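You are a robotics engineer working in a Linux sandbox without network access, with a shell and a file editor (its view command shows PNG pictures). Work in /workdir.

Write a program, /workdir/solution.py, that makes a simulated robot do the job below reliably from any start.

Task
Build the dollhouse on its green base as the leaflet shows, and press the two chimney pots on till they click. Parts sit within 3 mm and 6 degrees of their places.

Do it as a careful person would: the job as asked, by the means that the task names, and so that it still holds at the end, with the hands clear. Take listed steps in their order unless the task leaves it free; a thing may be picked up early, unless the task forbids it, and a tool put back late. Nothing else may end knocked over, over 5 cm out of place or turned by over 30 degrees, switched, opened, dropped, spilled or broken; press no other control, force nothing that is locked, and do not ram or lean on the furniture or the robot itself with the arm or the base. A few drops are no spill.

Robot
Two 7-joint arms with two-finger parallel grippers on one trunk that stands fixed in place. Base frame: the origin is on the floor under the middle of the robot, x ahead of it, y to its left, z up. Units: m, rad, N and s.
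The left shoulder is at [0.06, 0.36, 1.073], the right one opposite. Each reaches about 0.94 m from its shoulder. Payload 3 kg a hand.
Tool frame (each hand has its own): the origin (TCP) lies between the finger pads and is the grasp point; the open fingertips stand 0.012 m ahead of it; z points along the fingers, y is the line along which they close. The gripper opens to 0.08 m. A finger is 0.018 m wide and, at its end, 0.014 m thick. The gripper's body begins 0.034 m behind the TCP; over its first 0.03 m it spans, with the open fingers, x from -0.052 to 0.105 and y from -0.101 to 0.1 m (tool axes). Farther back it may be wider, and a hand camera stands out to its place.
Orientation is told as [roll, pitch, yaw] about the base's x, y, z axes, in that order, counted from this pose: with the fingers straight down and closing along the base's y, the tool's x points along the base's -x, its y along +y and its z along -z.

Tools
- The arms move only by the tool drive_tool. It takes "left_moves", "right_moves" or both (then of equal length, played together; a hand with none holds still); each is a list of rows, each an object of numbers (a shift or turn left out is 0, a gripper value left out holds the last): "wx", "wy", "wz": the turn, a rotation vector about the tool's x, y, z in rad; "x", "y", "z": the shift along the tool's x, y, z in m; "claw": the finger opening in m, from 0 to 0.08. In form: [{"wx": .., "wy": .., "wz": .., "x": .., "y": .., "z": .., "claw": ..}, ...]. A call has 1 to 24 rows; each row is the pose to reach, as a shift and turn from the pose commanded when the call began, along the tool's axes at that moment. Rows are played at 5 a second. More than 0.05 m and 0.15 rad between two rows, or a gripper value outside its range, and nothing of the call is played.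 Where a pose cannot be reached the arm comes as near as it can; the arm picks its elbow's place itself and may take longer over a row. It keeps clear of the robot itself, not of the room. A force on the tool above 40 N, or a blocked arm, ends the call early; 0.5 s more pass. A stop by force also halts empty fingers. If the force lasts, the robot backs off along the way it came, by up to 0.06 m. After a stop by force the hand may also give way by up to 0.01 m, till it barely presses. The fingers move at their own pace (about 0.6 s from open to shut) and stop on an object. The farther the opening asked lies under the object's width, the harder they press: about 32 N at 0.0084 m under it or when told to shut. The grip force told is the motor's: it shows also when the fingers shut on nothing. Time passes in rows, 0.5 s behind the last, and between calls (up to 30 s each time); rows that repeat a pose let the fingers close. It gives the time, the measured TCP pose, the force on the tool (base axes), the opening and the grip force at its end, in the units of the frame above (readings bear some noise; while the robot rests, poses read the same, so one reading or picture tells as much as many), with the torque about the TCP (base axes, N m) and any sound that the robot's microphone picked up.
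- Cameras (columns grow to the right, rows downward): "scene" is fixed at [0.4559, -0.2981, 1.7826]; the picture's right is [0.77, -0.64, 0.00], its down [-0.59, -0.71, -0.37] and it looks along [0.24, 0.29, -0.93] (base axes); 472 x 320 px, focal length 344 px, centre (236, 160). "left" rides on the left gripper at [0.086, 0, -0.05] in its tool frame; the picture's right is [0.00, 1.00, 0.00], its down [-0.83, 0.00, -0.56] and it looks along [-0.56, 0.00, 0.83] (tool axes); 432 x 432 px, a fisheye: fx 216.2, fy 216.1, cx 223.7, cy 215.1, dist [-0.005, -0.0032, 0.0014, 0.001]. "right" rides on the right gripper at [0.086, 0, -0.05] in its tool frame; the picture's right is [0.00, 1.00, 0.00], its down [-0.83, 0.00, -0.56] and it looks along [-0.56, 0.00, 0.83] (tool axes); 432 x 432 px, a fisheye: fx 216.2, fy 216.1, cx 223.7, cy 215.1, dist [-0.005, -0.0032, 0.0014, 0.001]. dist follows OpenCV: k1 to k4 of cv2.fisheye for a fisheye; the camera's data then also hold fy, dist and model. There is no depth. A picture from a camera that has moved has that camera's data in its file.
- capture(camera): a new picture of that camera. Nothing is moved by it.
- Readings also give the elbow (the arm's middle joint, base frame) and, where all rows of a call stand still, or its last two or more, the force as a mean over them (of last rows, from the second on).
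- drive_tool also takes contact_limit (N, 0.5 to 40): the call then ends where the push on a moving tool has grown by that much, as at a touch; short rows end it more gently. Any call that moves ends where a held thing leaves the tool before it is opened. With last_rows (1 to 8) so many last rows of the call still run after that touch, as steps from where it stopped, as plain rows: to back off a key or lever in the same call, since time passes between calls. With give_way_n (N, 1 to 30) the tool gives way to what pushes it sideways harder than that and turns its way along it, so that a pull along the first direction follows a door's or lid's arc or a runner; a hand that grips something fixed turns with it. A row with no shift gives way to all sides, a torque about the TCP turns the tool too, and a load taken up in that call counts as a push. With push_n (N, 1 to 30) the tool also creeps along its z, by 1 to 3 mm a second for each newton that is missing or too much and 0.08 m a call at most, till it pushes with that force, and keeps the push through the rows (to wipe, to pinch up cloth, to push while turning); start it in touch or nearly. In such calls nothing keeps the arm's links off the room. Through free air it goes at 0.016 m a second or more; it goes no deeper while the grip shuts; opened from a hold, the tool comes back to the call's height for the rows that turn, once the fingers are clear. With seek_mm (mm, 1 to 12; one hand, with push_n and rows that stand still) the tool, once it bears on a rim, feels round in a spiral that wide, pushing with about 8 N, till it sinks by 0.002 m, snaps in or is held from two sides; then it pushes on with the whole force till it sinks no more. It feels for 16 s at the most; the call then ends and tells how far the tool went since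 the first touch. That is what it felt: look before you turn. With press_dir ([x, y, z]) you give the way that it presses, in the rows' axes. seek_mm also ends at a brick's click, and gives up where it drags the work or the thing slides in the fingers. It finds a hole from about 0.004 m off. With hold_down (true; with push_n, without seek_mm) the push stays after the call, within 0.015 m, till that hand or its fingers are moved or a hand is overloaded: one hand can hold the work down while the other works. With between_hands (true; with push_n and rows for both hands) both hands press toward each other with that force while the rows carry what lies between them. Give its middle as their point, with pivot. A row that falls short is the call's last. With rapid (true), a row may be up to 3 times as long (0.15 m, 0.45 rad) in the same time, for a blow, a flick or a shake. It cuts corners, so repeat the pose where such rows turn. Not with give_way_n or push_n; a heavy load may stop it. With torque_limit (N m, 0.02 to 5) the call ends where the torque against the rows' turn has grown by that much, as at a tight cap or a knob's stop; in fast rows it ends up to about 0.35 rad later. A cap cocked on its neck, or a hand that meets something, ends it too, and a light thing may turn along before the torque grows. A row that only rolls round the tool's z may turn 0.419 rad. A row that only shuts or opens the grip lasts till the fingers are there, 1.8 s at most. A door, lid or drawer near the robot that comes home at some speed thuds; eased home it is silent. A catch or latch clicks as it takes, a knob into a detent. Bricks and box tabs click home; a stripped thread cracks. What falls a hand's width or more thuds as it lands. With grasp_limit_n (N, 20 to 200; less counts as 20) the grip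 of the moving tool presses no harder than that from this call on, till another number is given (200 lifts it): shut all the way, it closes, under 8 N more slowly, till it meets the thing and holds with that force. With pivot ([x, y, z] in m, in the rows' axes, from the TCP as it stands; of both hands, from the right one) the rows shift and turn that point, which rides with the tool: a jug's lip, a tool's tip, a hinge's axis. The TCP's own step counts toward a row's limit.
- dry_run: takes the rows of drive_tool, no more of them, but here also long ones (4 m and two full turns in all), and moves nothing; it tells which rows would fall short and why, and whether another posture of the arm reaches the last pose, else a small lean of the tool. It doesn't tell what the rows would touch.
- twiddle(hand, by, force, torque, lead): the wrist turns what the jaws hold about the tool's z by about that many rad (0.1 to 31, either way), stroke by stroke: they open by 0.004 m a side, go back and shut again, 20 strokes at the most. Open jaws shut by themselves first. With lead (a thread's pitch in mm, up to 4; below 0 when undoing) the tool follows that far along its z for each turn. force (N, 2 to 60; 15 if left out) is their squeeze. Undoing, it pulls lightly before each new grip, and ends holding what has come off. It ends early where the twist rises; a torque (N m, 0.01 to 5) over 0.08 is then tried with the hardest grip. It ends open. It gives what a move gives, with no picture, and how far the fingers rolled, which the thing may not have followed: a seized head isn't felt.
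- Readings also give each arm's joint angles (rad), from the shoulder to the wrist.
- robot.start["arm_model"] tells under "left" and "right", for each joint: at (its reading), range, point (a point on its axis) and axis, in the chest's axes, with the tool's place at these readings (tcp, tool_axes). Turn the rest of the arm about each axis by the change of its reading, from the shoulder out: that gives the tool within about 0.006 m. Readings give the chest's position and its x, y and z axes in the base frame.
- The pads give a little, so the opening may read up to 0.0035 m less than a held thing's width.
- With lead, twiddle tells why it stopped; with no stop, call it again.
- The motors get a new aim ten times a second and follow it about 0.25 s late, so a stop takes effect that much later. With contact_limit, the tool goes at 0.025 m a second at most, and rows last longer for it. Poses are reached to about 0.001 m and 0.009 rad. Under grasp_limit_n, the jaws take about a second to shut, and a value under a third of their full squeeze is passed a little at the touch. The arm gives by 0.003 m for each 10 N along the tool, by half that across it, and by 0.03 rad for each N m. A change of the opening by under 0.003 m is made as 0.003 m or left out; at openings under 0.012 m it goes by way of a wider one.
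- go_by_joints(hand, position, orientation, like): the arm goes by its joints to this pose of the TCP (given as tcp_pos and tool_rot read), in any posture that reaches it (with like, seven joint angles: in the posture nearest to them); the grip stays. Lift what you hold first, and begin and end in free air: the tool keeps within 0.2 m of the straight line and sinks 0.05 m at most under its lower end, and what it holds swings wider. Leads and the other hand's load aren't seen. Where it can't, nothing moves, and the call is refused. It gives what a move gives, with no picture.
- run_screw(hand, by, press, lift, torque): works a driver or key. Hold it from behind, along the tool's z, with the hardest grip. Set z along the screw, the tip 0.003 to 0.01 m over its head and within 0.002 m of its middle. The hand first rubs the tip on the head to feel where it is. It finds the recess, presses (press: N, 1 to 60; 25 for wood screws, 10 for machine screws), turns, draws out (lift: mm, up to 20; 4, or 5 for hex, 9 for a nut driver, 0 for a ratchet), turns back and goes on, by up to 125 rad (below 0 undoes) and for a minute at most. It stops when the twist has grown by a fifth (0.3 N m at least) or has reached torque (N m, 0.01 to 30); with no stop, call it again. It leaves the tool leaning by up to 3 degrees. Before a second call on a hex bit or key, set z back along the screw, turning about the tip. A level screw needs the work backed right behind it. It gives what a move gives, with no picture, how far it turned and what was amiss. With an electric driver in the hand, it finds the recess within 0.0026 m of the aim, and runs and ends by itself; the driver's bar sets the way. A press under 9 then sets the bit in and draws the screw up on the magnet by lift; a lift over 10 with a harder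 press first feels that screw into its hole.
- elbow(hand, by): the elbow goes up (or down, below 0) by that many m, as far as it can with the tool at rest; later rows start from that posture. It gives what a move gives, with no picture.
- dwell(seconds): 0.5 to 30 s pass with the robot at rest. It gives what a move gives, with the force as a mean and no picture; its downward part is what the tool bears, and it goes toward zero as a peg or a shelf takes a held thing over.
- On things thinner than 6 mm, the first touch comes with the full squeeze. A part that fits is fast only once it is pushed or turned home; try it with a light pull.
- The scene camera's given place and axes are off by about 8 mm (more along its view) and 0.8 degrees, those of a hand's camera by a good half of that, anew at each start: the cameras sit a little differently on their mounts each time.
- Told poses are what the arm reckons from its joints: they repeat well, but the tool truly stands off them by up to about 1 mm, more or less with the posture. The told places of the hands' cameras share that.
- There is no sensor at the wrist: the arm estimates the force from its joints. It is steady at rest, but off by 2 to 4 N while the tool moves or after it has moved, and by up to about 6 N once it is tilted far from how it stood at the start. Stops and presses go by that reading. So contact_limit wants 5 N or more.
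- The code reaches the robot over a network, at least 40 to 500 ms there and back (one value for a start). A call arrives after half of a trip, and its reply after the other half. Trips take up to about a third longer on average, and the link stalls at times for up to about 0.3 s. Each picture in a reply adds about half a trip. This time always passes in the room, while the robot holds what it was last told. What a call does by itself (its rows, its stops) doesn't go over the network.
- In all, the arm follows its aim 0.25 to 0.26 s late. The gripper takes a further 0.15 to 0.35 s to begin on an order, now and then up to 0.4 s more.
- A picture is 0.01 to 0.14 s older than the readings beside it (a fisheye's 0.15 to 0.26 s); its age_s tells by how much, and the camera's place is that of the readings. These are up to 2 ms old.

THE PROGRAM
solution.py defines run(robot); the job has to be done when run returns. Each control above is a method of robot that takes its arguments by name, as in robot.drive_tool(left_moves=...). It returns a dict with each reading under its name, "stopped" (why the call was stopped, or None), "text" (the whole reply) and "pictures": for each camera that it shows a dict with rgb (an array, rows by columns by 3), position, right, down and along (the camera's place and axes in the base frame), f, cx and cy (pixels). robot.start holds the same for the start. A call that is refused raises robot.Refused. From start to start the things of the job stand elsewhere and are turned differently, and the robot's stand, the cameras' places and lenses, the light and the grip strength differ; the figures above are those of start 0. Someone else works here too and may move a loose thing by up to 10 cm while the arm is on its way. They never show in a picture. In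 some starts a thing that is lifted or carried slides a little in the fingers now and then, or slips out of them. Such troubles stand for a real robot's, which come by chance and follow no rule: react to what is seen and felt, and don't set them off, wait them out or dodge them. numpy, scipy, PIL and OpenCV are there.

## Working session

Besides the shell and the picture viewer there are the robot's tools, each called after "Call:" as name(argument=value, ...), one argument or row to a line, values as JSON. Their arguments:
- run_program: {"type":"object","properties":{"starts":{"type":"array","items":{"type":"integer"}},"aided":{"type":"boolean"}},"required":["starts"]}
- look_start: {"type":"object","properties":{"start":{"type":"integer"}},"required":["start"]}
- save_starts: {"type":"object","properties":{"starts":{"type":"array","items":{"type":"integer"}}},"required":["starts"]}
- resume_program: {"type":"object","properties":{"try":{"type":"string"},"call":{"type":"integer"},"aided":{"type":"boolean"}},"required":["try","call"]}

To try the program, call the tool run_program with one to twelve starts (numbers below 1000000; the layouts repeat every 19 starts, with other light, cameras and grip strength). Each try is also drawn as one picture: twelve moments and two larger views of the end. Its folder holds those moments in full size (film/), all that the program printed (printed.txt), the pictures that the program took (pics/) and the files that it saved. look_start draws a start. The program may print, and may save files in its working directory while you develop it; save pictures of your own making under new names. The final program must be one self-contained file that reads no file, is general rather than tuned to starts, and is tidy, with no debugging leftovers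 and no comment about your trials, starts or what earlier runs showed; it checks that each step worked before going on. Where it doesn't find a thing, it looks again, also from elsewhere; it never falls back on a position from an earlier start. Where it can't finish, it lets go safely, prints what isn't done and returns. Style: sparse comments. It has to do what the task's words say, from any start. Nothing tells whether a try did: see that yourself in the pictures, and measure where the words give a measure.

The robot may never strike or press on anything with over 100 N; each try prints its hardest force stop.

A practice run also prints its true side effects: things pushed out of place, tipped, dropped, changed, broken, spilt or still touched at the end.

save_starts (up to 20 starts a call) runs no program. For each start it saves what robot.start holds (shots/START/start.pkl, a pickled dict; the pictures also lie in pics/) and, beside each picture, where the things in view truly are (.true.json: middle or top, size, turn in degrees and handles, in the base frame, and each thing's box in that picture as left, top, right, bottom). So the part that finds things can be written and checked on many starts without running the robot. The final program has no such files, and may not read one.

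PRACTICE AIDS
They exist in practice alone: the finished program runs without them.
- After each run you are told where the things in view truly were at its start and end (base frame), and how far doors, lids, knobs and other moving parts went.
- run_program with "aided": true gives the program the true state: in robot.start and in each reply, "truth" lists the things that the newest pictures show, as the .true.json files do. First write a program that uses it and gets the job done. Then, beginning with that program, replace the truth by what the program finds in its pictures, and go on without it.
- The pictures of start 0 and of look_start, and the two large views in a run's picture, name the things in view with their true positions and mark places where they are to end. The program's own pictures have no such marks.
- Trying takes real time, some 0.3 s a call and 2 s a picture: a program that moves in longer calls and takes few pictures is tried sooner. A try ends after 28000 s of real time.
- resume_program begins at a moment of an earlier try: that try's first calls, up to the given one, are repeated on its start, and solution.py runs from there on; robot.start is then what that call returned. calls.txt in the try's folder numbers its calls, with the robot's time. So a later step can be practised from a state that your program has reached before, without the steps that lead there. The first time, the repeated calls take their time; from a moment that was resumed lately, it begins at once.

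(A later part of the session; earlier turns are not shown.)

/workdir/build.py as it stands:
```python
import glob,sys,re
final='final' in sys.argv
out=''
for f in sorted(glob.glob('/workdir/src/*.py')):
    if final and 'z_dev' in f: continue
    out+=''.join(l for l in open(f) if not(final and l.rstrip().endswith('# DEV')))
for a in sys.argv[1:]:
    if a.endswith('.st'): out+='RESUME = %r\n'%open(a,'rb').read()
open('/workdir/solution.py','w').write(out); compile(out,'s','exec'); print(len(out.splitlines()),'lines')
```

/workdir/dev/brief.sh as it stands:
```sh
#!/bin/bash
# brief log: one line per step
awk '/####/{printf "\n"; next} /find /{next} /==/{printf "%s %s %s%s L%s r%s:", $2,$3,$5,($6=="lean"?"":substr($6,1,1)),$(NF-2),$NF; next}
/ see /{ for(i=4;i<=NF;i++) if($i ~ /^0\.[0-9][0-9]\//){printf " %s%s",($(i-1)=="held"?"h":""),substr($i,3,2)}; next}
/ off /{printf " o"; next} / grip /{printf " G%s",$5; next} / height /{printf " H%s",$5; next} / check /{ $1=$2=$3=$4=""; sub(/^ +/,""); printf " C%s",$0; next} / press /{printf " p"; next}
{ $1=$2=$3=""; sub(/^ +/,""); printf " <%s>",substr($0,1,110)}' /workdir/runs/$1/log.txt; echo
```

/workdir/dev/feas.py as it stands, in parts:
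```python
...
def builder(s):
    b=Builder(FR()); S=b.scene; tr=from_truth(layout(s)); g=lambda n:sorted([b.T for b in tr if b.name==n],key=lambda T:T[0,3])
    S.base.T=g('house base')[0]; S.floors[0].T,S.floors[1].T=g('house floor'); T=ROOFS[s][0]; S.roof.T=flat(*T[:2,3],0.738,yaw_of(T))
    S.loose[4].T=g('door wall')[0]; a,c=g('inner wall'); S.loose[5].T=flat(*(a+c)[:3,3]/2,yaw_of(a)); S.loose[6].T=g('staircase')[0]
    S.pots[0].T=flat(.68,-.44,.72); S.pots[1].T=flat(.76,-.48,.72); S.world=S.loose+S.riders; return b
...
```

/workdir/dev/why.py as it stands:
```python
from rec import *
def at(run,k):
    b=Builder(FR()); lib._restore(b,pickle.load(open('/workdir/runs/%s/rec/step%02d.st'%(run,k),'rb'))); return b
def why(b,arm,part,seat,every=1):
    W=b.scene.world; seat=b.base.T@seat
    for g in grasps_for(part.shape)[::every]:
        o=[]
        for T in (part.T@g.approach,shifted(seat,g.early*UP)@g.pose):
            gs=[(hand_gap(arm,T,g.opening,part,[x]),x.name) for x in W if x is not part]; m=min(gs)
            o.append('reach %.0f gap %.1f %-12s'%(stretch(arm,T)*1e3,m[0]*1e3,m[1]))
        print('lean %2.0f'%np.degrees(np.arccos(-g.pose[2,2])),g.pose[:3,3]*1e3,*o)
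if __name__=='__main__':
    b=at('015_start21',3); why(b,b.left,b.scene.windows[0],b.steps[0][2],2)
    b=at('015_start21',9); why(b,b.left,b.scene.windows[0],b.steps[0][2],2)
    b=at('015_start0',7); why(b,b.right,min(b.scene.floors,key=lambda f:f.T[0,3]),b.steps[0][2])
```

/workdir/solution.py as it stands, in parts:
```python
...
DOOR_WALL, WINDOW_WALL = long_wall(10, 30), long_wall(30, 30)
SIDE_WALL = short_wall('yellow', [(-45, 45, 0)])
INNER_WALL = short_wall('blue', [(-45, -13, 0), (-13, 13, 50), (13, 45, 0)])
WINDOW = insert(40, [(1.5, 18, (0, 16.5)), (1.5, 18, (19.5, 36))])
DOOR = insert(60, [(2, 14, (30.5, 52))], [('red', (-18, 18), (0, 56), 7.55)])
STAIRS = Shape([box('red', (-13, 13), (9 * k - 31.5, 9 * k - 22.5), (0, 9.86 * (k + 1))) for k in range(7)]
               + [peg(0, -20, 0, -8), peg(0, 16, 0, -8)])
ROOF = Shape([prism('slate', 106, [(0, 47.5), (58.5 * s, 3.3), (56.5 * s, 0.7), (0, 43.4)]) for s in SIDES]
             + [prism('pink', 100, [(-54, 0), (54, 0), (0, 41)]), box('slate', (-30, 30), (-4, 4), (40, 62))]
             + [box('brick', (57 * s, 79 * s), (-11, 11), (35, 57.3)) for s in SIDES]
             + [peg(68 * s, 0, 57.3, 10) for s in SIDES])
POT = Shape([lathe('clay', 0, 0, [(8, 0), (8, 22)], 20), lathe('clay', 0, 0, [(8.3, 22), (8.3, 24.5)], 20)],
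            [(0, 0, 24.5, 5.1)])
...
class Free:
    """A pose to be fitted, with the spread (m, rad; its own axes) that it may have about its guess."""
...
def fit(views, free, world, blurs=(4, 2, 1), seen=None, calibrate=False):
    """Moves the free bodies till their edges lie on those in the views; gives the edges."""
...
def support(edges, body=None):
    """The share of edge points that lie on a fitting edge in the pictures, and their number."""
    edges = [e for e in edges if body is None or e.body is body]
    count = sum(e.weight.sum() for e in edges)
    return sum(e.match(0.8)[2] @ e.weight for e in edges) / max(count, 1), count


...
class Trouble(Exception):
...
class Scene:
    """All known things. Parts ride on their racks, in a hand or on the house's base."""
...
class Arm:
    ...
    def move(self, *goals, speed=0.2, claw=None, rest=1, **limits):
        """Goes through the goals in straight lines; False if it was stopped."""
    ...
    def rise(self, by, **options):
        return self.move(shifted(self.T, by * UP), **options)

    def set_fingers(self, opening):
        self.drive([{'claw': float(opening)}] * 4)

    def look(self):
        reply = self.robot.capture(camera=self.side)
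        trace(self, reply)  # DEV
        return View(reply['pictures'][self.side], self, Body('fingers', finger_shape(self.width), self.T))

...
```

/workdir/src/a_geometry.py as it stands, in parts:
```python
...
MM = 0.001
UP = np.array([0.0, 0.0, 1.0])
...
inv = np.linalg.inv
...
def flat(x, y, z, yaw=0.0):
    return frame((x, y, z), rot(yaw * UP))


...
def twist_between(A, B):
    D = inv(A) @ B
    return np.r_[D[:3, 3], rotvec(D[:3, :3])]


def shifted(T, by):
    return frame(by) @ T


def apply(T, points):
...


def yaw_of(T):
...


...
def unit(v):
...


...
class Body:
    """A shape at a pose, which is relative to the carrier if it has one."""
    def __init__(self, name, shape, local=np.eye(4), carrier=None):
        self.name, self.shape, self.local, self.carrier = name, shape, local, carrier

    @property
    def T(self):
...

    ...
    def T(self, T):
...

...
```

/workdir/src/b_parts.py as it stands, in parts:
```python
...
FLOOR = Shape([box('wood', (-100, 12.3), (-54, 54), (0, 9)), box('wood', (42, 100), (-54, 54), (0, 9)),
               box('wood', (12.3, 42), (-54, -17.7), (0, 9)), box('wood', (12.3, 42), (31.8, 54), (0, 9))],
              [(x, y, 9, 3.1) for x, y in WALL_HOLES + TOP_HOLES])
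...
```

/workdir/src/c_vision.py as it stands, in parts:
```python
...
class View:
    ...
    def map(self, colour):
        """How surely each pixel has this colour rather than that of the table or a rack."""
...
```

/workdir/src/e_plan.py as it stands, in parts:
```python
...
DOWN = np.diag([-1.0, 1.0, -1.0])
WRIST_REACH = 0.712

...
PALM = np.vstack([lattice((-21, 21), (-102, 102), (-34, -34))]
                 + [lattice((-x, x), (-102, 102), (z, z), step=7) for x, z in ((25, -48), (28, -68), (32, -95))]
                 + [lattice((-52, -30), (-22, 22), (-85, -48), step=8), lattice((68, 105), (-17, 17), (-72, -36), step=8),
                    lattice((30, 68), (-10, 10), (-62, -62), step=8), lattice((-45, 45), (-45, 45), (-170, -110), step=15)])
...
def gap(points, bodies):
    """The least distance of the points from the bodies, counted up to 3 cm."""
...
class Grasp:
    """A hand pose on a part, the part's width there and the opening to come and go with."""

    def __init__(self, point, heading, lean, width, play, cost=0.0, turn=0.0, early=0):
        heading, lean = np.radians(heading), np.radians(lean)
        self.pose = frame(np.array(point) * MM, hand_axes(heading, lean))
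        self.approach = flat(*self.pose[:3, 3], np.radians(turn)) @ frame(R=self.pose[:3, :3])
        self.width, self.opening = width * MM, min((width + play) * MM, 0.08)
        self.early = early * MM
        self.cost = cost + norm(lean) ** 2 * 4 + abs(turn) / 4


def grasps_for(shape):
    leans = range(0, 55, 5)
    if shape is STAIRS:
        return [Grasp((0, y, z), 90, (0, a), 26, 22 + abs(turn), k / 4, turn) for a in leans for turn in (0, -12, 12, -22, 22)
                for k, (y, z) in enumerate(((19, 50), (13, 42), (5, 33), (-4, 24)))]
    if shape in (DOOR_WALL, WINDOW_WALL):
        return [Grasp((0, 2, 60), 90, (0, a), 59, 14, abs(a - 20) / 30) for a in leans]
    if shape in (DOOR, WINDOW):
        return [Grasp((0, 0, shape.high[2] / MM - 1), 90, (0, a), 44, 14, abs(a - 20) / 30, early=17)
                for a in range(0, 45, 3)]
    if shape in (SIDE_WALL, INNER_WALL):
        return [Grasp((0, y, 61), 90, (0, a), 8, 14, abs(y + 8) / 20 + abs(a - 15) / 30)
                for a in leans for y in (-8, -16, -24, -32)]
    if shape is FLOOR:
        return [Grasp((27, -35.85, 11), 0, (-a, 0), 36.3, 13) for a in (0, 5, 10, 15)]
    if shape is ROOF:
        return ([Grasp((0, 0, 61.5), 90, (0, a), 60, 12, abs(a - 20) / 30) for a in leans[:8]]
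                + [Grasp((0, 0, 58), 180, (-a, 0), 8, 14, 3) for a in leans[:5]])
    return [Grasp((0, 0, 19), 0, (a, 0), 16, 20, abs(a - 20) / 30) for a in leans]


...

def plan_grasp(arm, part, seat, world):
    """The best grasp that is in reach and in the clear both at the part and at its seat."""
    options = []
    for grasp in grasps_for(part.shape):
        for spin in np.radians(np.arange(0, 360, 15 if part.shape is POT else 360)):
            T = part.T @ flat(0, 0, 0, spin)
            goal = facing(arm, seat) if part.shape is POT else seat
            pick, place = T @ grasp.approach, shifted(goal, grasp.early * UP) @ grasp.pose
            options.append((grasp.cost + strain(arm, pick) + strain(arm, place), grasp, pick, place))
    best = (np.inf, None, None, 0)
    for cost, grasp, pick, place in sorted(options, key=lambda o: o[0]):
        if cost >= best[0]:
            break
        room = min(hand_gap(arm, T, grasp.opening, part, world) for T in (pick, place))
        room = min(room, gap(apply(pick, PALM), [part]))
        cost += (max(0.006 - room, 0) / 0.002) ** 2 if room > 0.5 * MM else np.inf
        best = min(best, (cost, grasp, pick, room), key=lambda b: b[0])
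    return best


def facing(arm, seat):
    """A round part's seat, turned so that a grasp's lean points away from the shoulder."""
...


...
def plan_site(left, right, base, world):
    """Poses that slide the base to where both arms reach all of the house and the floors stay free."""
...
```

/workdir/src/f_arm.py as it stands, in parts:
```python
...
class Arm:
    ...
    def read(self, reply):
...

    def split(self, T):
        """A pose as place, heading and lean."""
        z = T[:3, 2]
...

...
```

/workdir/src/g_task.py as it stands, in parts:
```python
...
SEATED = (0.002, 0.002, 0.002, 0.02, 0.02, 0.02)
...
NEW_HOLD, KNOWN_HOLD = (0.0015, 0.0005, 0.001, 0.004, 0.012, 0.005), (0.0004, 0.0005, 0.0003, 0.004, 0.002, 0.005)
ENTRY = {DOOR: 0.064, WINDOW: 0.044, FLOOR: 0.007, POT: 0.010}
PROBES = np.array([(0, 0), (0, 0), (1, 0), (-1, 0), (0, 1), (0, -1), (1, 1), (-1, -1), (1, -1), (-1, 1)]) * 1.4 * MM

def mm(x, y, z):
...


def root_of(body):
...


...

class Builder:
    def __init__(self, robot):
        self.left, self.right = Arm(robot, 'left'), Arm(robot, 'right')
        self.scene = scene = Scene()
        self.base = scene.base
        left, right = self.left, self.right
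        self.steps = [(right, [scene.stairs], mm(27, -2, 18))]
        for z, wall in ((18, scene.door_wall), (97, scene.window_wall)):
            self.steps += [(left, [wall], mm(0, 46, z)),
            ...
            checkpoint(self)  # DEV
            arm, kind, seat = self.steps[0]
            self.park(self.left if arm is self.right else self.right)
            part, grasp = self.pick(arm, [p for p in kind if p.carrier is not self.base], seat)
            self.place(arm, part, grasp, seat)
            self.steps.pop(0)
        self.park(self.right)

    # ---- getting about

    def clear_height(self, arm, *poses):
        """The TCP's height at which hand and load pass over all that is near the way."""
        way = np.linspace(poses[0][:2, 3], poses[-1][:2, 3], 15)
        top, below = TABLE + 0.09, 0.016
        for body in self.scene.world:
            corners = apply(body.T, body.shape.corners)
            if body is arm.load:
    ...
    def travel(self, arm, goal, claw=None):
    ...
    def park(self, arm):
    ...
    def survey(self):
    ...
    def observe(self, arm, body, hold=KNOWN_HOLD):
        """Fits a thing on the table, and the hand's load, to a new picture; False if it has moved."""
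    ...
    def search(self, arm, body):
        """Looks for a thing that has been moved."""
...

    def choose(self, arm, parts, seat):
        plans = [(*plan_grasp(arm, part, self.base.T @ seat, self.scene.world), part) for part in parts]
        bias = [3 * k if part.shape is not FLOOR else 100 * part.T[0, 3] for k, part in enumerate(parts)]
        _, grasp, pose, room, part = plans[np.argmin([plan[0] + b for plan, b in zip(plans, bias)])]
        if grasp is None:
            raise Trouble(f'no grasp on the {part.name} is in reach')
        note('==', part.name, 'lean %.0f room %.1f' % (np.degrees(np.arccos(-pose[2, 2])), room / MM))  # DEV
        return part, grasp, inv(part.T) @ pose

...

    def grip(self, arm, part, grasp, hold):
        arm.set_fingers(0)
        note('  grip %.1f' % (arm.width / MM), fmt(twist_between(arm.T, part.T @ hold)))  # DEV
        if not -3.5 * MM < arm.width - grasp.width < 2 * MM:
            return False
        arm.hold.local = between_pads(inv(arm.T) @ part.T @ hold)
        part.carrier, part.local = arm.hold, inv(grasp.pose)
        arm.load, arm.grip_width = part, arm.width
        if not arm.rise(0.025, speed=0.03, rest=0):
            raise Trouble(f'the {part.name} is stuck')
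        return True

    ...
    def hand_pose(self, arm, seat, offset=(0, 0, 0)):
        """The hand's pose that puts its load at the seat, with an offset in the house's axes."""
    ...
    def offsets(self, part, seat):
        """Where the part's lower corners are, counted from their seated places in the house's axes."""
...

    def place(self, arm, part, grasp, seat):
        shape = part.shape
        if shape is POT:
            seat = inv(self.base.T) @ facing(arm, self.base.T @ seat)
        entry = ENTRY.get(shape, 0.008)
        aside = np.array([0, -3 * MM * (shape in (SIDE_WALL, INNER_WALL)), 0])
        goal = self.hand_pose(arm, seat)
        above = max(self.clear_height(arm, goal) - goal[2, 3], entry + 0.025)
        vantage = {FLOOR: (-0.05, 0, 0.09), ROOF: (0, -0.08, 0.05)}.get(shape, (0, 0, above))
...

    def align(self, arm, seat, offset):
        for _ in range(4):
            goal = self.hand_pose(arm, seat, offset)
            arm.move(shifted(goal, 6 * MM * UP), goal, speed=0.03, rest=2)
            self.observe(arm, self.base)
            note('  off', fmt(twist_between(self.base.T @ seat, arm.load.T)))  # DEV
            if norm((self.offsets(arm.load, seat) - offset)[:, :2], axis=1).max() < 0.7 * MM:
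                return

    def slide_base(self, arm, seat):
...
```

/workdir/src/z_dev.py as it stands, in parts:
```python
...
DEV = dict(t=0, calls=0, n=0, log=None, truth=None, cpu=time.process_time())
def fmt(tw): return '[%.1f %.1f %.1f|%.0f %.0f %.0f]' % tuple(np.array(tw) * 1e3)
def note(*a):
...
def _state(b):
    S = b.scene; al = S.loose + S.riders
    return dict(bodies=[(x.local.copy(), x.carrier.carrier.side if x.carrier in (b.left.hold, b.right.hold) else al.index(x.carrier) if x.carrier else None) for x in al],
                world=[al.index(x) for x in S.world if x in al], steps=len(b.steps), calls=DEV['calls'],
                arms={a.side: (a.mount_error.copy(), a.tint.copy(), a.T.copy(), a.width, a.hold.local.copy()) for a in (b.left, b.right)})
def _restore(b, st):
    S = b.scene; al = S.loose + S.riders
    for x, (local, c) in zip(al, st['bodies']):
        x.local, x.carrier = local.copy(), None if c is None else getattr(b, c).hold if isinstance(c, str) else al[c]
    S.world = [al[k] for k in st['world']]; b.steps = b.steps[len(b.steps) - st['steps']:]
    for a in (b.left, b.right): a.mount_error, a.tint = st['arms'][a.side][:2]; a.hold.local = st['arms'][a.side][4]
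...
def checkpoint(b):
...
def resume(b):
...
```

View /workdir/start0/pics/000_scene.png

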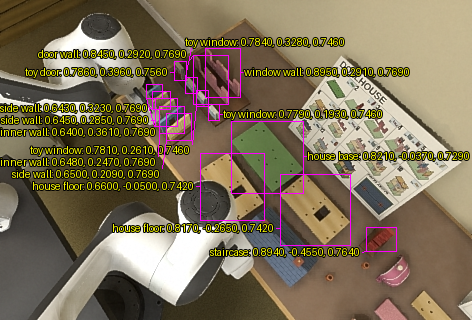

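```bash
cd /workdir && dev/brief.sh 015_start0 | cut -c1-220; grep '####' runs/015_start0/log.txt | tail -3; cd dev && cat > t1.py <<'E'
from why import *
b=at('015_start0',14)
for f in b.scene.floors: print(f.carrier is b.base, f.T[:3,3], np.degrees(yaw_of(f.T)))
print('base',b.base.T[:3,3],np.degrees(yaw_of(b.base.T)),'roof',b.scene.roof.T[:3,3],np.degrees(yaw_of(b.scene.roof.T)))
why(b,b.right,[f for f in b.scene.floors if f.carrier is not b.base][0],b.steps[0][2])
E
python t1.py; cat lay.py
```

```text
c29 v13 staircase L25 r9.3: 76 79 G25.8 86 h77 85 h72 o 85 h71 o H-0.9 <slide True 31 [-68.8 -66.0 -0.1|1 -1 -0] [0.4 3.3 0.4]> 77 C0.62/62 [-0.0 -0.2 -1.3|-0 -3 -13]
c52 v19 doorw L15 r6.7: 72 67 G59.2 75 h72 77 h71 o H-0.1 73 C0.74/261 [0.1 0.3 -0.1|6 -1 -0]
c70 v24 door L9 r2.8: 69 61 G43.5 66 h63 68 h64 o 68 h65 o H16.5 71 C0.75/95 [-0.5 -0.0 -1.3|3 1 -4]
c91 v30 window L21 r1.6: 76 65 G43.9 70 h75 73 h76 o H17.7 67 C0.74/60 [-0.8 0.6 -1.1|17 2 -3]
c109 v35 sidew L15 r6.0: 79 74 G8.2 69 h76 63 h73 o H1.6 68 C0.74/89 [0.1 0.4 0.5|4 -1 1]
c127 v40 sidew L15 r6.0: 79 74 G8.2 72 h74 62 h69 o H0.6 68 C0.76/85 [0.1 0.3 -0.9|8 -1 2]
c145 v45 innerw L0 r5.5: 79 77 G8.2 72 h73 64 h63 o 63 h63 o H0.2 69 C0.64/79 [-0.0 0.2 -0.5|6 0 9]
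c166 v51 floor L0 r7.4: 87 80 G35.4 63 h78 66 h70 o 69 h70 o H-0.1 78 C0.81/266 [0.1 -0.0 -0.1|-1 -2 -0]
c187 v57 windoww L25 r15.1: 72 73 G59.5 67 h71 65 h69 o H-0.1 61 C0.72/221 [0.2 0.0 -0.4|4 -3 0]
c205 v62 window L9 r2.8: 73 63 G43.5 62 h73 63 h74 o 63 h74 o 65 h72 o H16.4 64 C0.76/79 [0.7 -0.7 -1.4|1 -0 9]
c227 v69 window L18 r1.8: 75 65 G43.5 63 h70 62 h72 o H16.0 63 C0.77/73 [0.4 0.2 -1.2|28 1 0]
c245 v74 sidew L15 r6.0: 73 72 G8.2 69 h76 66 h65 o 67 h67 o H0.8 68 C0.71/85 [0.3 1.3 1.2|10 -2 3]
c265 v80 sidew L15 r6.0: 77 73 G8.2 72 h76 60 h60 o H-0.2 70 C0.74/85 [-0.4 -0.6 0.5|-13 1 -2]
c283 v85 innerw L15 r16.4: 79 78 G8.2 72 h75 61 h64 o 63 h65 o H1.1 67 C0.68/85 [-0.1 -0.8 0.6|-6 1 6]

  467 c265 v80 #### step 12 cpu 64
  498 c283 v85 #### step 13 cpu 67
  530 c303 v91 #### step 14 cpu 70
False [ 0.66 -0.05  0.74] -94.60236242730353
True [0.76 0.03 0.81] -91.85982541129867
base [0.76 0.03 0.72] -91.85982541129867 roof [ 0.66 -0.28  0.74] -88.17613454269018
lean  0 [ 27.   -35.85  11.  ] reach 557 gap -4.8 side wall    reach 670 gap 14.0 inner wall  
lean  5 [ 27.   -35.85  11.  ] reach 549 gap -5.9 side wall    reach 661 gap 13.0 inner wall  
lean 10 [ 27.   -35.85  11.  ] reach 542 gap -2.7 roof         reach 652 gap 12.1 inner wall  
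lean 15 [ 27.   -35.85  11.  ] reach 535 gap -5.1 roof         reach 644 gap 11.2 inner wall  
import json,numpy as np
def layout(s):
    th={}
    for c in ('scene','left','right'):
        for t in json.load(open(f'/workdir/shots/{s}/pics/000_{c}.true.json'))['things']:
            th[(t['name'],tuple(t['centre']))]=t
    return [th[k] for k in sorted(th)]
def ax(yaw):
    return np.array([np.cos(yaw),np.sin(yaw),0]),np.array([-np.sin(yaw),np.cos(yaw),0])
SL=np.array([0.06,0.36,1.073]); SR=SL*[1,-1,1]
def wrist(S,p,z):
    F=p-0.207*z-S; e=F-z*(F@z); e/=np.linalg.norm(e); return np.linalg.norm(F-0.088*e)
def rect(c,yaw,a,b):
    U,V=ax(yaw); return np.array([c[:2]+U[:2]*a*i+V[:2]*b*j for i,j in((1,1),(-1,1),(-1,-1),(1,-1))])
def gap(A,B):
    g=-9
    for P,Q in((A,B),(B,A)):
        for i in range(4):
            e=P[(i+1)%4]-P[i]; n=np.array([e[1],-e[0]])/np.linalg.norm(e); g=max(g,((Q-P[i])@n).min())
    return g
```

```bash
cd /workdir/dev && cat > t1.py <<'E'
from feas import *
from why import why
for s in (4,14,15,18):
    b=builder(s); S=b.scene
    print('layout',s,'base',b.base.T[:2,3],np.degrees(yaw_of(b.base.T)).round(),'long',S.loose[4].T[:2,3],np.degrees(yaw_of(S.loose[4].T)).round(),'short',S.loose[5].T[:2,3],np.degrees(yaw_of(S.loose[5].T)).round())
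    for k,(arm,kind,seat) in enumerate(b.steps[:4]):
        part=[p for p in kind if p.carrier is not b.base][0]
        if k==3: why(b,arm,part,seat,2)
        part.carrier=b.base; part.local=seat
        if k==0: b.base.T=plan_site(b.left,b.right,b.base,b.scene.world)[-1]; print('site',b.base.T[:2,3],np.degrees(yaw_of(b.base.T)).round())
E
time python t1.py
```

```text
layout 4 base [ 0.84 -0.01] -93.0 long [0.84 0.29] -72.0 short [0.64 0.3 ] -93.0
site [0.77 0.02] -94.0
lean  0 [ 0.  0. 39.] reach 697 gap -5.5 door wall    reach 763 gap 2.2 door wall   
lean  6 [ 0.  0. 39.] reach 681 gap -5.7 door         reach 744 gap 2.6 door wall   
lean 12 [ 0.  0. 39.] reach 666 gap -7.0 door         reach 727 gap 2.4 door wall   
lean 18 [ 0.  0. 39.] reach 653 gap -5.9 door         reach 711 gap 1.8 door wall   
lean 24 [ 0.  0. 39.] reach 641 gap -7.0 door         reach 698 gap 1.4 door wall   
lean 30 [ 0.  0. 39.] reach 632 gap -5.9 door         reach 686 gap 1.1 door wall   
lean 36 [ 0.  0. 39.] reach 625 gap -6.7 door         reach 677 gap 1.0 door wall   
lean 42 [ 0.  0. 39.] reach 620 gap -5.9 door         reach 670 gap 1.1 door wall   
layout 14 base [ 0.83 -0.02] -81.0 long [0.85 0.28] -78.0 short [0.64 0.33] -101.0
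site [0.77 0.01] -104.0
lean  0 [ 0.  0. 39.] reach 695 gap -5.1 door wall    reach 762 gap 2.2 door wall   
lean  6 [ 0.  0. 39.] reach 677 gap -5.7 door wall    reach 742 gap 2.6 door wall   
lean 12 [ 0.  0. 39.] reach 662 gap -5.6 door wall    reach 724 gap 2.4 door wall   
lean 18 [ 0.  0. 39.] reach 648 gap -4.8 door wall    reach 708 gap 1.8 door wall   
lean 24 [ 0.  0. 39.] reach 636 gap -3.7 door wall    reach 693 gap 1.4 door wall   
lean 30 [ 0.  0. 39.] reach 627 gap -3.1 door wall    reach 681 gap 1.1 door wall   
lean 36 [ 0.  0. 39.] reach 619 gap -1.6 door         reach 672 gap 1.0 door wall   
lean 42 [ 0.  0. 39.] reach 614 gap -1.2 door         reach 665 gap 1.1 door wall   
layout 15 base [ 0.81 -0.03] -83.0 long [0.86 0.3 ] -92.0 short [0.66 0.31] -65.0
site [0.76 0.04] -88.0
lean  0 [ 0.  0. 39.] reach 671 gap -6.0 door wall    reach 742 gap 2.2 door wall   
lean  6 [ 0.  0. 39.] reach 652 gap -6.2 door         reach 724 gap 2.6 door wall   
lean 12 [ 0.  0. 39.] reach 635 gap -5.4 door wall    reach 707 gap 2.4 door wall   
lean 18 [ 0.  0. 39.] reach 620 gap -4.2 door         reach 692 gap 1.8 door wall   
lean 24 [ 0.  0. 39.] reach 608 gap -3.2 door wall    reach 679 gap 1.4 door wall   
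lean 30 [ 0.  0. 39.] reach 598 gap -0.9 door         reach 668 gap 1.1 door wall   
lean 36 [ 0.  0. 39.] reach 591 gap -3.7 side wall    reach 659 gap 1.0 door wall   
lean 42 [ 0.  0. 39.] reach 588 gap -5.1 side wall    reach 652 gap 1.1 door wall   
layout 18 base [ 0.82 -0.02] -77.0 long [0.85 0.28] -74.0 short [0.64 0.33] -94.0
site [0.78 0.01] -88.0
lean  0 [ 0.  0. 39.] reach 705 gap -6.5 door         reach 781 gap 2.2 door wall   
lean  6 [ 0.  0. 39.] reach 688 gap -6.0 door wall    reach 763 gap 2.6 door wall   
lean 12 [ 0.  0. 39.] reach 673 gap -6.8 door         reach 746 gap 2.4 door wall   
lean 18 [ 0.  0. 39.] reach 659 gap -5.5 door wall    reach 731 gap 1.8 door wall   
lean 24 [ 0.  0. 39.] reach 648 gap -6.5 door         reach 718 gap 1.4 door wall   
lean 30 [ 0.  0. 39.] reach 639 gap -5.5 door wall    reach 707 gap 1.1 door wall   
lean 36 [ 0.  0. 39.] reach 631 gap -6.4 door         reach 697 gap 1.0 door wall   
lean 42 [ 0.  0. 39.] reach 626 gap -6.1 door         reach 690 gap 1.1 door wall   
real	0m5.252s
user	0m5.384s
sys	0m0.056s
```

```bash
cd /workdir/dev && cat > t1.py <<'E'
from feas import *
from why import why
D=lambda b:'[%.0f %.0f %.0f]'%(*b.T[:2,3]*1e3,np.degrees(yaw_of(b.T)))
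for s in range(19):
    b=builder(s); S=b.scene
    print(s,'base',D(b.base),'floors',D(S.floors[0]),D(S.floors[1]),'roof',D(S.roof),'long',D(S.loose[4]),'short',D(S.loose[5]),'st',D(S.loose[6]))
for s,kk in ((18,7),(2,14)):
    b=builder(s); S=b.scene
    for k,(arm,kind,seat) in enumerate(b.steps[:kk+1]):
        part=[p for p in kind if p.carrier is not b.base][0]
        if k==kk: why(b,arm,part,seat)
        part.carrier=b.base; part.local=seat
        if k==0: b.base.T=plan_site(b.left,b.right,b.base,b.scene.world)[-1]; print('site',D(b.base))
E
time python t1.py
```

```text
0 base [821 -37 -92] floors [660 -50 -95] [817 -265 -90] roof [653 -286 -88] long [845 292 -92] short [644 304 -86] st [894 -455 -87]
1 base [813 -12 -87] floors [625 -4 -96] [830 -262 -87] roof [663 -264 -97] long [825 273 -86] short [624 335 -87] st [891 -451 -126]
2 base [815 -23 -94] floors [625 30 -102] [821 -259 -86] roof [684 -268 -90] long [835 303 -93] short [645 310 -76] st [849 -452 -90]
3 base [804 -37 -91] floors [618 -15 -97] [823 -272 -89] roof [642 -260 -98] long [845 289 -90] short [649 242 -78] st [837 -437 -90]
4 base [840 -14 -93] floors [646 21 -94] [833 -258 -92] roof [640 -244 -97] long [845 294 -72] short [638 298 -93] st [946 -457 -126]
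5 base [809 1 -93] floors [647 -26 -80] [829 -264 -98] roof [668 -279 -98] long [878 273 -92] short [669 282 -106] st [839 -427 -81]
6 base [828 -22 -96] floors [645 -2 -100] [826 -273 -90] roof [641 -258 -102] long [839 283 -96] short [637 272 -89] st [845 -430 -98]
7 base [814 -3 -99] floors [630 41 -89] [813 -239 -90] roof [647 -268 -90] long [849 293 -89] short [650 316 -74] st [855 -400 -89]
8 base [812 -3 -93] floors [652 3 -81] [830 -259 -95] roof [671 -276 -95] long [839 310 -89] short [624 251 -91] st [840 -410 -99]
9 base [849 -18 -92] floors [628 42 -79] [832 -250 -89] roof [671 -243 -95] long [838 287 -101] short [633 334 -94] st [883 -455 -66]
10 base [819 -11 -80] floors [624 -34 -96] [852 -248 -89] roof [641 -282 -92] long [832 278 -87] short [620 309 -90] st [857 -408 -77]
11 base [839 -26 -81] floors [650 1 -96] [830 -278 -91] roof [637 -256 -91] long [820 289 -90] short [645 320 -81] st [844 -451 -92]
12 base [835 -24 -92] floors [663 8 -91] [819 -270 -102] roof [660 -286 -93] long [819 284 -88] short [636 285 -86] st [860 -435 -101]
13 base [820 -13 -89] floors [648 16 -95] [779 -273 -85] roof [630 -275 -92] long [862 289 -86] short [621 274 -86] st [847 -428 -94]
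14 base [835 -22 -81] floors [644 89 -93] [846 -264 -80] roof [648 -265 -82] long [852 280 -78] short [641 328 -101] st [860 -437 -98]
15 base [806 -26 -83] floors [634 -29 -88] [834 -270 -87] roof [627 -279 -83] long [862 302 -92] short [663 314 -65] st [865 -420 -82]
16 base [828 7 -92] floors [683 -36 -90] [811 -262 -98] roof [633 -279 -96] long [835 292 -96] short [648 292 -90] st [880 -465 -80]
17 base [813 -33 -86] floors [633 66 -70] [814 -270 -93] roof [663 -288 -95] long [840 301 -90] short [638 323 -94] st [842 -424 -103]
18 base [822 -20 -77] floors [645 -18 -79] [835 -265 -84] roof [646 -261 -88] long [855 285 -74] short [638 330 -94] st [835 -459 -82]
site [784 10 -88]
lean  0 [ 27.   -35.85  11.  ] reach 559 gap 0.0 roof         reach 683 gap 9.8 staircase   
lean  5 [ 27.   -35.85  11.  ] reach 555 gap -3.6 roof         reach 676 gap 9.1 staircase   
lean 10 [ 27.   -35.85  11.  ] reach 551 gap -3.5 roof         reach 669 gap 8.7 staircase   
lean 15 [ 27.   -35.85  11.  ] reach 548 gap -4.3 roof         reach 664 gap 8.7 staircase   
site [751 19 -102]
lean  0 [ 27.   -35.85  11.  ] reach 653 gap -6.0 roof         reach 656 gap 14.0 inner wall  
lean  5 [ 27.   -35.85  11.  ] reach 653 gap -5.8 roof         reach 644 gap 13.0 inner wall  
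lean 10 [ 27.   -35.85  11.  ] reach 654 gap -6.0 roof         reach 633 gap 12.1 inner wall  
lean 15 [ 27.   -35.85  11.  ] reach 655 gap -8.4 roof         reach 623 gap 11.2 inner wall  
real	0m2.551s
user	0m2.681s
sys	0m0.064s
```

```bash
cd /workdir && python - <<'E'
import re
p='src/e_plan.py'; s=open(p).read()
s=s.replace("WRIST_REACH = 0.712","WRIST_REACH = 0.718")
s=s.replace("def __init__(self, point, heading, lean, width, play, cost=0.0, turn=0.0, early=0):","def __init__(self, point, heading, lean, width, play, cost=0.0, turn=0.0):")
s=s.replace("        self.early = early * MM\n","")
s=s.replace("""        return [Grasp((0, 0, shape.high[2] / MM - 1), 90, (0, a), 44, 14, abs(a - 20) / 30, early=17)
                for a in range(0, 45, 3)]""","""        return [Grasp((0, 0, shape.high[2] / MM - 1), 90, (0, a), 44, 14, abs(a - 20) / 30) for a in range(0, 45, 3)]""")
s=s.replace("""        return [Grasp((27, -35.85, 11), 0, (-a, 0), 36.3, 13) for a in (0, 5, 10, 15)]""",
"""        return ([Grasp((27, -35.85, 11), 0, (-a, 0), 36.3, 13) for a in (0, 5, 10, 15, -5, -10, -15)]
                + [Grasp((71, y, z), 90, (0, a), 58, 13, 2) for y in (3, -4) for a, z in ((0, 11), (10, 12), (20, 12), (30, 12))])""")
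s=s.replace("""    leans = range(0, 55, 5)""","""    leans = range(0, 65, 5)""")
s=s.replace("((19, 50), (13, 42), (5, 33), (-4, 24))","((19, 50), (13, 42), (5, 33), (-4, 24), (-8, 30))")
s=s.replace('''def plan_grasp(arm, part, seat, world):
    """The best grasp that is in reach and in the clear both at the part and at its seat."""''','''def plan_grasp(arm, part, seat, world):
    """The best grasp that is in reach and in the clear both at the part and where it is let go."""''')
s=s.replace("shifted(goal, grasp.early * UP) @ grasp.pose","goal @ grasp.pose")
open(p,'w').write(s)
E
cd dev && cat > feas2.py <<'E'
from feas import builder
from rec import *
def P(b,arm,part,seat,early=0):
    c,g,pose,room=plan_grasp(arm,part,b.base.T@mm(0,0,early)@seat,b.scene.world)
    return 'XX' if g is None else '%.0f@%.0f'%(c,np.degrees(np.arccos(-pose[2,2])))+('x' if part.shape is FLOOR and g.width>.05 else '')
def go(b):
    S=b.scene; L,R=b.left,b.right; out=[]
    def do(arm,part,seat,early=0,show=True):
        r=P(b,arm,part,seat,early)
        if early and (r=='XX' or int(r.split('@')[0])>12) and part is not S.windows[0]:
            st=mm(-48,-20,22 if seat[2,3]<.09 else 101); r+='('+P(b,arm,part,st); part.carrier,part.local=b.base,st; r+=','+P(b,arm,part,seat,early)+')'
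        if show or r=='XX' or int(r.split('@')[0])>5: out.append(part.name[:2]+':'+r)
        part.carrier,part.local=b.base,seat
    do(R,S.stairs,mm(27,-2,18)); b.base.T=plan_site(L,R,b.base,S.world)[-1]
    w=S.windows[0]; keep=w.carrier,w.local; st=mm(-48,-20,22); a=P(b,L,w,st)
    do(L,S.door_wall,mm(0,46,18)); do(L,S.door,mm(-48,46,28),17)
    d=P(b,L,w,mm(48,46,48),17); w.carrier,w.local=b.base,st; out.append('W %s(%s,%s)'%(d,a,P(b,L,w,mm(48,46,48),17))); w.local=mm(48,46,48)
    for z,sw,iw,f in((18,S.side_walls[:2],S.inner_walls[0],S.floors[0]),(97,S.side_walls[2:],S.inner_walls[1],S.floors[1])):
        if z==97:
            do(L,S.window_wall,mm(0,46,z)); do(L,S.windows[2],mm(-48,46,z+30),17); do(L,S.windows[1],mm(48,46,z+30),17)
        do(L,sw[0],mm(91,-4,z),0,False); do(L,sw[1],mm(-91,-4,z),0,False); do(L,iw,mm(0,-4,z),0,False); do(R,f,mm(0,0,z+70))
    do(R,S.roof,mm(0,0,176)); do(R,S.pots[0],mm(-68,0,233.3),0,False); do(R,S.pots[1],mm(68,0,233.3),0,False)
    return out
if __name__=='__main__':
    for s in map(int,sys.argv[1:]): print(s,*go(builder(s)),flush=True)
E
(python feas2.py 0 1 2 3 4 5 6 7 8 9 > /tmp/a.txt &  python feas2.py 10 11 12 13 14 15 16 17 18 > /tmp/b.txt; wait); cat /tmp/a.txt /tmp/b.txt
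```

```text
0 st:2@25 do:2@25 do:5@18 W 9@30(3@15,8@33) fl:2@0 wi:1@25 wi:5@15 wi:8@30 fl:0@10 ro:1@20
1 st:2@35 do:1@20 do:3@9 W 6@21(3@15,6@21) fl:0@0 wi:0@20 wi:3@9 wi:5@18 fl:0@0 ro:0@15
2 st:1@25 do:0@15 do:4@9 W XX(3@6,5@18) fl:0@0 wi:0@20 wi:3@9 wi:5@15 fl:2@0x ro:0@15
3 st:0@15 do:0@15 do:3@9 W 5@18(3@12,5@15) fl:0@0 wi:1@25 wi:3@9 wi:5@15 fl:0@0 ro:0@15
4 st:11@55 do:1@20 do:4@12 W XX(3@15,7@27) fl:0@0 wi:1@25 wi:4@12 wi:6@24 fl:0@0 ro:0@15
5 st:1@25 do:3@25 do:6@18 W 9@36(3@15,9@36) fl:0@5 wi:4@40 wi:5@18 wi:8@33 fl:0@5 ro:0@20
6 st:1@30 do:1@20 do:5@15 W 7@24(3@15,7@24) fl:0@0 wi:1@20 wi:5@15 wi:6@24 fl:0@0 ro:0@20
7 st:1@25 do:0@15 do:3@9 W 6@21(3@15,6@21) fl:0@0 wi:1@25 wi:3@9 wi:5@18 fl:0@0 ro:0@15
8 st:1@25 do:1@20 do:3@9 W 7@27(3@15,7@27) fl:0@10 wi:1@20 wi:3@9 wi:7@24 fl:0@5 ro:0@20
9 st:3@30 do:1@20 do:5@12 W 7@27(3@15,7@27) fl:0@0 wi:1@20 wi:4@12 wi:7@24 fl:0@0 ro:0@15
10 st:1@30 do:1@20 do:3@9 W 6@21(3@15,6@21) fl:0@0 wi:0@20 wi:3@9 wi:5@18 fl:0@0 ro:0@15
11 st:2@35 do:1@20 do:5@15 W 7@27(3@15,7@27) fl:0@0 wi:1@20 wi:4@15 wi:7@24 fl:0@0 ro:0@20
12 st:1@30 do:2@25 do:5@18 W XX(3@15,9@36) fl:0@5 wi:1@25 wi:5@15 wi:8@30 fl:1@0 ro:0@20
13 st:1@25 do:1@20 do:4@12 W 8@30(3@15,7@24) fl:0@0 wi:2@30 wi:4@12 wi:6@24 fl:0@5 ro:0@15
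14 st:2@35 do:1@20 do:5@18 W XX(3@15,7@24) fl:0@0 wi:1@25 wi:5@15 wi:6@21 fl:0@0 ro:0@15
15 st:0@20 do:0@15 do:3@9 W XX(3@15,5@18) fl:0@0 wi:2@30 wi:3@9 wi:5@18 fl:0@0 ro:0@15
16 st:2@35 do:6@30 do:7@24 W XX(3@12,11@42) fl:9@0 wi:2@30 wi:6@21 wi:9@42 fl:0@15 ro:1@25
17 st:1@20 do:2@25 do:5@15 W 8@30(3@15,8@30) fl:0@10 wi:1@25 wi:4@12 wi:7@27 fl:3@10x ro:1@20
18 st:1@30 do:3@25 do:5@15 W XX(3@15,9@42) fl:1@10 wi:1@30 wi:5@15 wi:8@33 fl:0@0 ro:0@15
```

```bash
cd /workdir && python - <<'E'
p='src/e_plan.py'; s=open(p).read()
s=s.replace("""        cost += (max(0.006 - room, 0) / 0.002) ** 2 if room > 0.5 * MM else np.inf
""","""        cost += (max(0.006 - room, 0) / 0.002) ** 2 + 20 * (room < 0.5 * MM) if room > -1.5 * MM else np.inf
""")
open(p,'w').write(s)
p='src/g_task.py'; s=open(p).read()
a=s.index("class Builder:"); b=s.index("    # ---- getting about")
s=s[:a]+'''class Step:
    """One of the parts goes to a seat on the base. It slides in by entry and is let go early by so much (mm)."""

    def __init__(self, arm, parts, seat, entry=8, early=0):
        self.arm, self.parts, self.seat = arm, parts, mm(*seat)
        self.entry, self.early = entry * MM, early * MM

    def free_parts(self):
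        return [part for part in self.parts if not part.seated]


class Builder:
    def __init__(self, robot):
        self.left, self.right = left, right = Arm(robot, 'left'), Arm(robot, 'right')
        self.scene = scene = Scene()
        self.base = scene.base
        near, middle, far = ([window] for window in scene.windows)
        ground = [Step(left, [scene.door_wall], (0, 46, 18)), Step(left, [scene.door], (-48, 46, 28), 64, 17),
                  Step(left, near, (48, 46, 48), 44, 17)]
        upper = [Step(left, [scene.window_wall], (0, 46, 97)), Step(left, far, (-48, 46, 127), 44, 17),
                 Step(left, middle, (48, 46, 127), 44, 17)]
        self.steps = [Step(right, [scene.stairs], (27, -2, 18))]
        for z, back in ((18, ground), (97, upper)):
            self.steps += back + [Step(left, scene.side_walls, (x, -4, z)) for x in (91, -91)]
            self.steps += [Step(left, scene.inner_walls, (0, -4, z)), Step(right, scene.floors, (0, 0, z + 70), 7)]
        self.steps += [Step(right, [scene.roof], (0, 0, 176))] + [Step(right, scene.pots, (x, 0, 233.3), 10) for x in (-68, 68)]

    def build(self):
        resume(self) or \\
        self.survey()
        while self.steps:
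            checkpoint(self)  # DEV
            step = self.steps[0]
            self.park(self.left if step.arm is self.right else self.right)
            if step.parts[0].shape is DOOR_WALL and self.will_bar(self.scene.windows[0]):
                self.set_aside(self.scene.windows[0], 18)
            if step.early and self.choose(step)[1] is None:
                self.set_aside(step.parts[0], 18 if step.seat[2, 3] < 0.097 else 97)
            self.place(step, *self.pick(step))
            self.steps.pop(0)
        self.park(self.right)

    def will_bar(self, window):
        """Whether the door wall, once it stands, will keep the hand from a window in the rack."""
        house = [Body('', step.parts[0].shape, self.base.T @ step.seat) for step in self.steps[:2]]
        return min(gap(apply(window.T @ grasp.pose, PALM), house) for grasp in grasps_for(WINDOW)[4:9]) < 6 * MM

    def set_aside(self, part, level):
        """Stands a door or window in the empty room, where the hand can take it at any lean."""
        step = Step(self.left, [part], (-48, -20, level + 4), 0)
        self.place(step, *self.pick(step))

'''+s[b:]
s=s.replace("        resume(self) or \\\n","        resume(self) or \\\n".replace("\\\n","\\\n"))
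s=s.replace("        resume(self) or \\\n        self.survey()\n","        if resume(self): self.survey = lambda: None  # DEV\n        self.survey()\n")
s=s.replace("ENTRY = {DOOR: 0.064, WINDOW: 0.044, FLOOR: 0.007, POT: 0.010}\n","")
a=s.index("    def choose(self"); b=s.index("    def grip(self")
s=s[:a]+'''    def choose(self, step):
        """The part to take next, a grasp, and the hand's pose on the part."""
        parts, goal = step.free_parts(), shifted(self.base.T @ step.seat, step.early * UP)
        plans = [(*plan_grasp(step.arm, part, goal, self.scene.world), part) for part in parts]
        bias = [3 * k if part.shape is not FLOOR else 100 * part.T[0, 3] for k, part in enumerate(parts)]
        cost, grasp, pose, room, part = plans[np.argmin([plan[0] + b for plan, b in zip(plans, bias)])]
        if grasp: note('==', part.name, 'lean %.0f room %.1f' % (np.degrees(np.arccos(-pose[2, 2])), room / MM))  # DEV
        return part, grasp, grasp and inv(part.T) @ pose

    def pick(self, step):
        arm = step.arm
        for _ in range(6):
            part, grasp, hold = self.choose(step)
            if not grasp:
                raise Trouble(f'no grasp on the {part.name} is in reach')
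            root, pose = root_of(part), part.T @ hold
            self.travel(arm, shifted(pose, np.clip(self.clear_height(arm, pose) - pose[2, 3], 0.05, 0.11) * UP), grasp.opening)
            if not self.observe(arm, root):
                self.search(arm, root)
                continue
            pose = part.T @ hold
            arm.move(shifted(pose, (arm.T[2, 3] - pose[2, 3] - 0.01) * UP), rest=0)
            if arm.move(pose, speed=0.025, contact_limit=8) and self.observe(arm, root):
                if self.grip(arm, part, grasp, hold):
                    return part, grasp
            arm.set_fingers(grasp.opening)
            arm.rise(0.06, speed=0.05)
        raise Trouble(f'the {part.name} could not be picked up')

'''+s[b:]
a=s.index("    def place(self"); b=s.index("    def align(self")
s=s[:a]+'''    def place(self, step, part, grasp):
        arm, seat, entry, shape = step.arm, step.seat, step.entry, part.shape
        if shape is POT:
            seat = inv(self.base.T) @ facing(arm, self.base.T @ seat)
        aside = np.array([0, -3 * MM * (shape in (SIDE_WALL, INNER_WALL)), 0])
        goal = self.hand_pose(arm, seat)
        above = max(self.clear_height(arm, goal) - goal[2, 3], entry + 0.025)
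        vantage = above * UP
        if shape in (FLOOR, ROOF):
            vantage = 0.07 * (UP - np.r_[unit(grasp.pose[:2, 0]), 0])
        for _ in range(3):
            self.travel(arm, self.hand_pose(arm, seat, vantage))
            if self.observe(arm, self.base, NEW_HOLD):
                break
            self.search(arm, self.base)
        arm.move(self.hand_pose(arm, seat, aside + (above - 0.008) * UP), speed=0.1)
        if not arm.move(self.hand_pose(arm, seat, aside + (entry + 9 * MM) * UP), speed=0.025, contact_limit=8):
            raise Trouble('touch on the way down')
        for probe in PROBES:
            probe = np.r_[probe, 0]
            self.align(arm, seat, probe + (entry + 3 * MM) * UP)
            arm.move(self.hand_pose(arm, seat, probe + (step.early - 1 * MM) * UP), speed=0.01, contact_limit=8)
            height = self.offsets(part, seat)[:, 2].mean()
            note('  height %.1f' % (height / MM), arm.force)  # DEV
            if shape is POT:
                for _ in range(10):
                    arm.rise(-1.5 * MM, speed=0.01)
                    note('  press', fmt(twist_between(self.base.T @ seat, part.T)), arm.force)  # DEV
                    if 'click' in arm.text or arm.force[2] > 30:
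                        break
                self.observe(arm, self.base, NEW_HOLD)  # DEV
                arm.rise(arm.force[2] * 0.3 * MM)
                break
            if height < step.early + 2.5 * MM:
                break
            arm.move(self.hand_pose(arm, seat, probe + (entry + 6 * MM) * UP), speed=0.03)
        else:
            raise Trouble(f'the {part.name} does not go in')
        if shape is STAIRS:
            self.slide_base(arm, seat)
        arm.load = None
        arm.set_fingers(grasp.opening)
        part.carrier, part.local = self.base, seat
        arm.rise(0.05, speed=0.05, rest=2)
        self.observe(arm, self.base)
        view = arm.look()
        edges = fit([view], [Free(part, SEATED)], self.scene.world)
        note('  check %.2f/%d' % support(edges), fmt(twist_between(seat, part.local)))  # DEV
        part.seated = entry > 0
        if part.seated:
            part.local = seat
        else:
            part.local = flat(*part.local[:2, 3], seat[2, 3], yaw_of(part.local))

'''+s[b:]
open(p,'w').write(s)
p='src/a_geometry.py'; s=open(p).read()
s=s.replace("self.name, self.shape, self.local, self.carrier = name, shape, local, carrier\n","self.name, self.shape, self.local, self.carrier = name, shape, local, carrier\n        self.seated = False\n")
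open(p,'w').write(s)
p='src/z_dev.py'; s=open(p).read()
s=s.replace("world=[al.index(x) for x in S.world if x in al],","world=[al.index(x) for x in S.world if x in al], seated=[x.seated for x in al],")
s=s.replace("    S.world = [al[k]","    for k, x in enumerate(al): x.seated = st['seated'][k] if 'seated' in st else x.carrier is b.base\n    S.world = [al[k]")
open(p,'w').write(s)
E
python build.py runs/015_start0/rec/step14.st; grep -n "set_aside\|will_bar" solution.py
```

```text
1190 lines
923:            if step.parts[0].shape is DOOR_WALL and self.will_bar(self.scene.windows[0]):
924:                self.set_aside(self.scene.windows[0], 18)
926:                self.set_aside(step.parts[0], 18 if step.seat[2, 3] < 0.097 else 97)
931:    def will_bar(self, window):
936:    def set_aside(self, part, level):
```

Call:
resume_program(
  try="015_start0",
  call=303,
  aided=true,
)

```text
start 0: the program ran to its end; ended at 535 s after 1 calls; force stops 0; side effects: none; picture: runs/016_start0/film.png
truly, at the start (base frame, m): house base middle [0.821, -0.037, 0.729], turned -92.0 degrees; staircase middle [0.894, -0.455, 0.764], turned -87.0 degrees; door wall middle [0.845, 0.292, 0.769], turned -92.0 degrees; toy door middle [0.786, 0.396, 0.756], turned -92.0 degrees; toy window middle [0.784, 0.328, 0.746], turned -92.0 degrees; side wall middle [0.638, 0.399, 0.769], turned 4.0 degrees; inner wall middle [0.64, 0.361, 0.769], turned 4.0 degrees; side wall middle [0.643, 0.323, 0.769], turned 4.0 degrees; house floor middle [0.66, -0.05, 0.742], turned -95.0 degrees; window wall middle [0.895, 0.291, 0.769], turned -92.0 degrees; toy window middle [0.781, 0.261, 0.746], turned -92.0 degrees; toy window middle [0.779, 0.193, 0.746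], turned -92.0 degrees; side wall middle [0.645, 0.285, 0.769], turned 4.0 degrees; inner wall middle [0.648, 0.247, 0.769], turned 4.0 degrees; side wall middle [0.65, 0.209, 0.769], turned 4.0 degrees; house floor middle [0.817, -0.265, 0.742], turned -90.0 degrees
truly, at the end (base frame, m): house base middle [0.757, 0.034, 0.729], turned -92.0 degrees; staircase middle [0.755, 0.007, 0.768], turned -92.0 degrees; door wall middle [0.804, 0.032, 0.773], turned -92.0 degrees; toy window middle [0.803, -0.016, 0.865], turned -92.0 degrees; side wall middle [0.757, 0.124, 0.852], turned -2.0 degrees; inner wall middle [0.754, 0.033, 0.852], turned -1.0 degrees; side wall middle [0.752, -0.057, 0.852], turned -1.0 degrees; house floor middle [0.648, -0.046, 0.742], turned -81.0 degrees; window wall middle [0.805, 0.032, 0.852], turned -92.0 degrees; toy window middle [0.806, 0.079, 0.865], turned -91.0 degrees; side wall middle [0.757, 0.125, 0.773], turned -2.0 degrees; inner wall middle [0.754, 0.034, 0.773], turned -1.0 degrees; side wall middle [0.751, -0.057, 0.773], turned -2.0 degrees; house floor middle [0.759, 0.033, 0.813], turned -92.0 degrees; house roof middle [0.659, -0.28, 0.767], turned -88.0 degrees; chimney pot middle [0.818, -0.484, 0.732], turned -85.0 degrees
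Not finished: Trouble('no grasp on the floor is in reach')
```

```bash
cd /workdir && python build.py
```

```text
1189 lines
```

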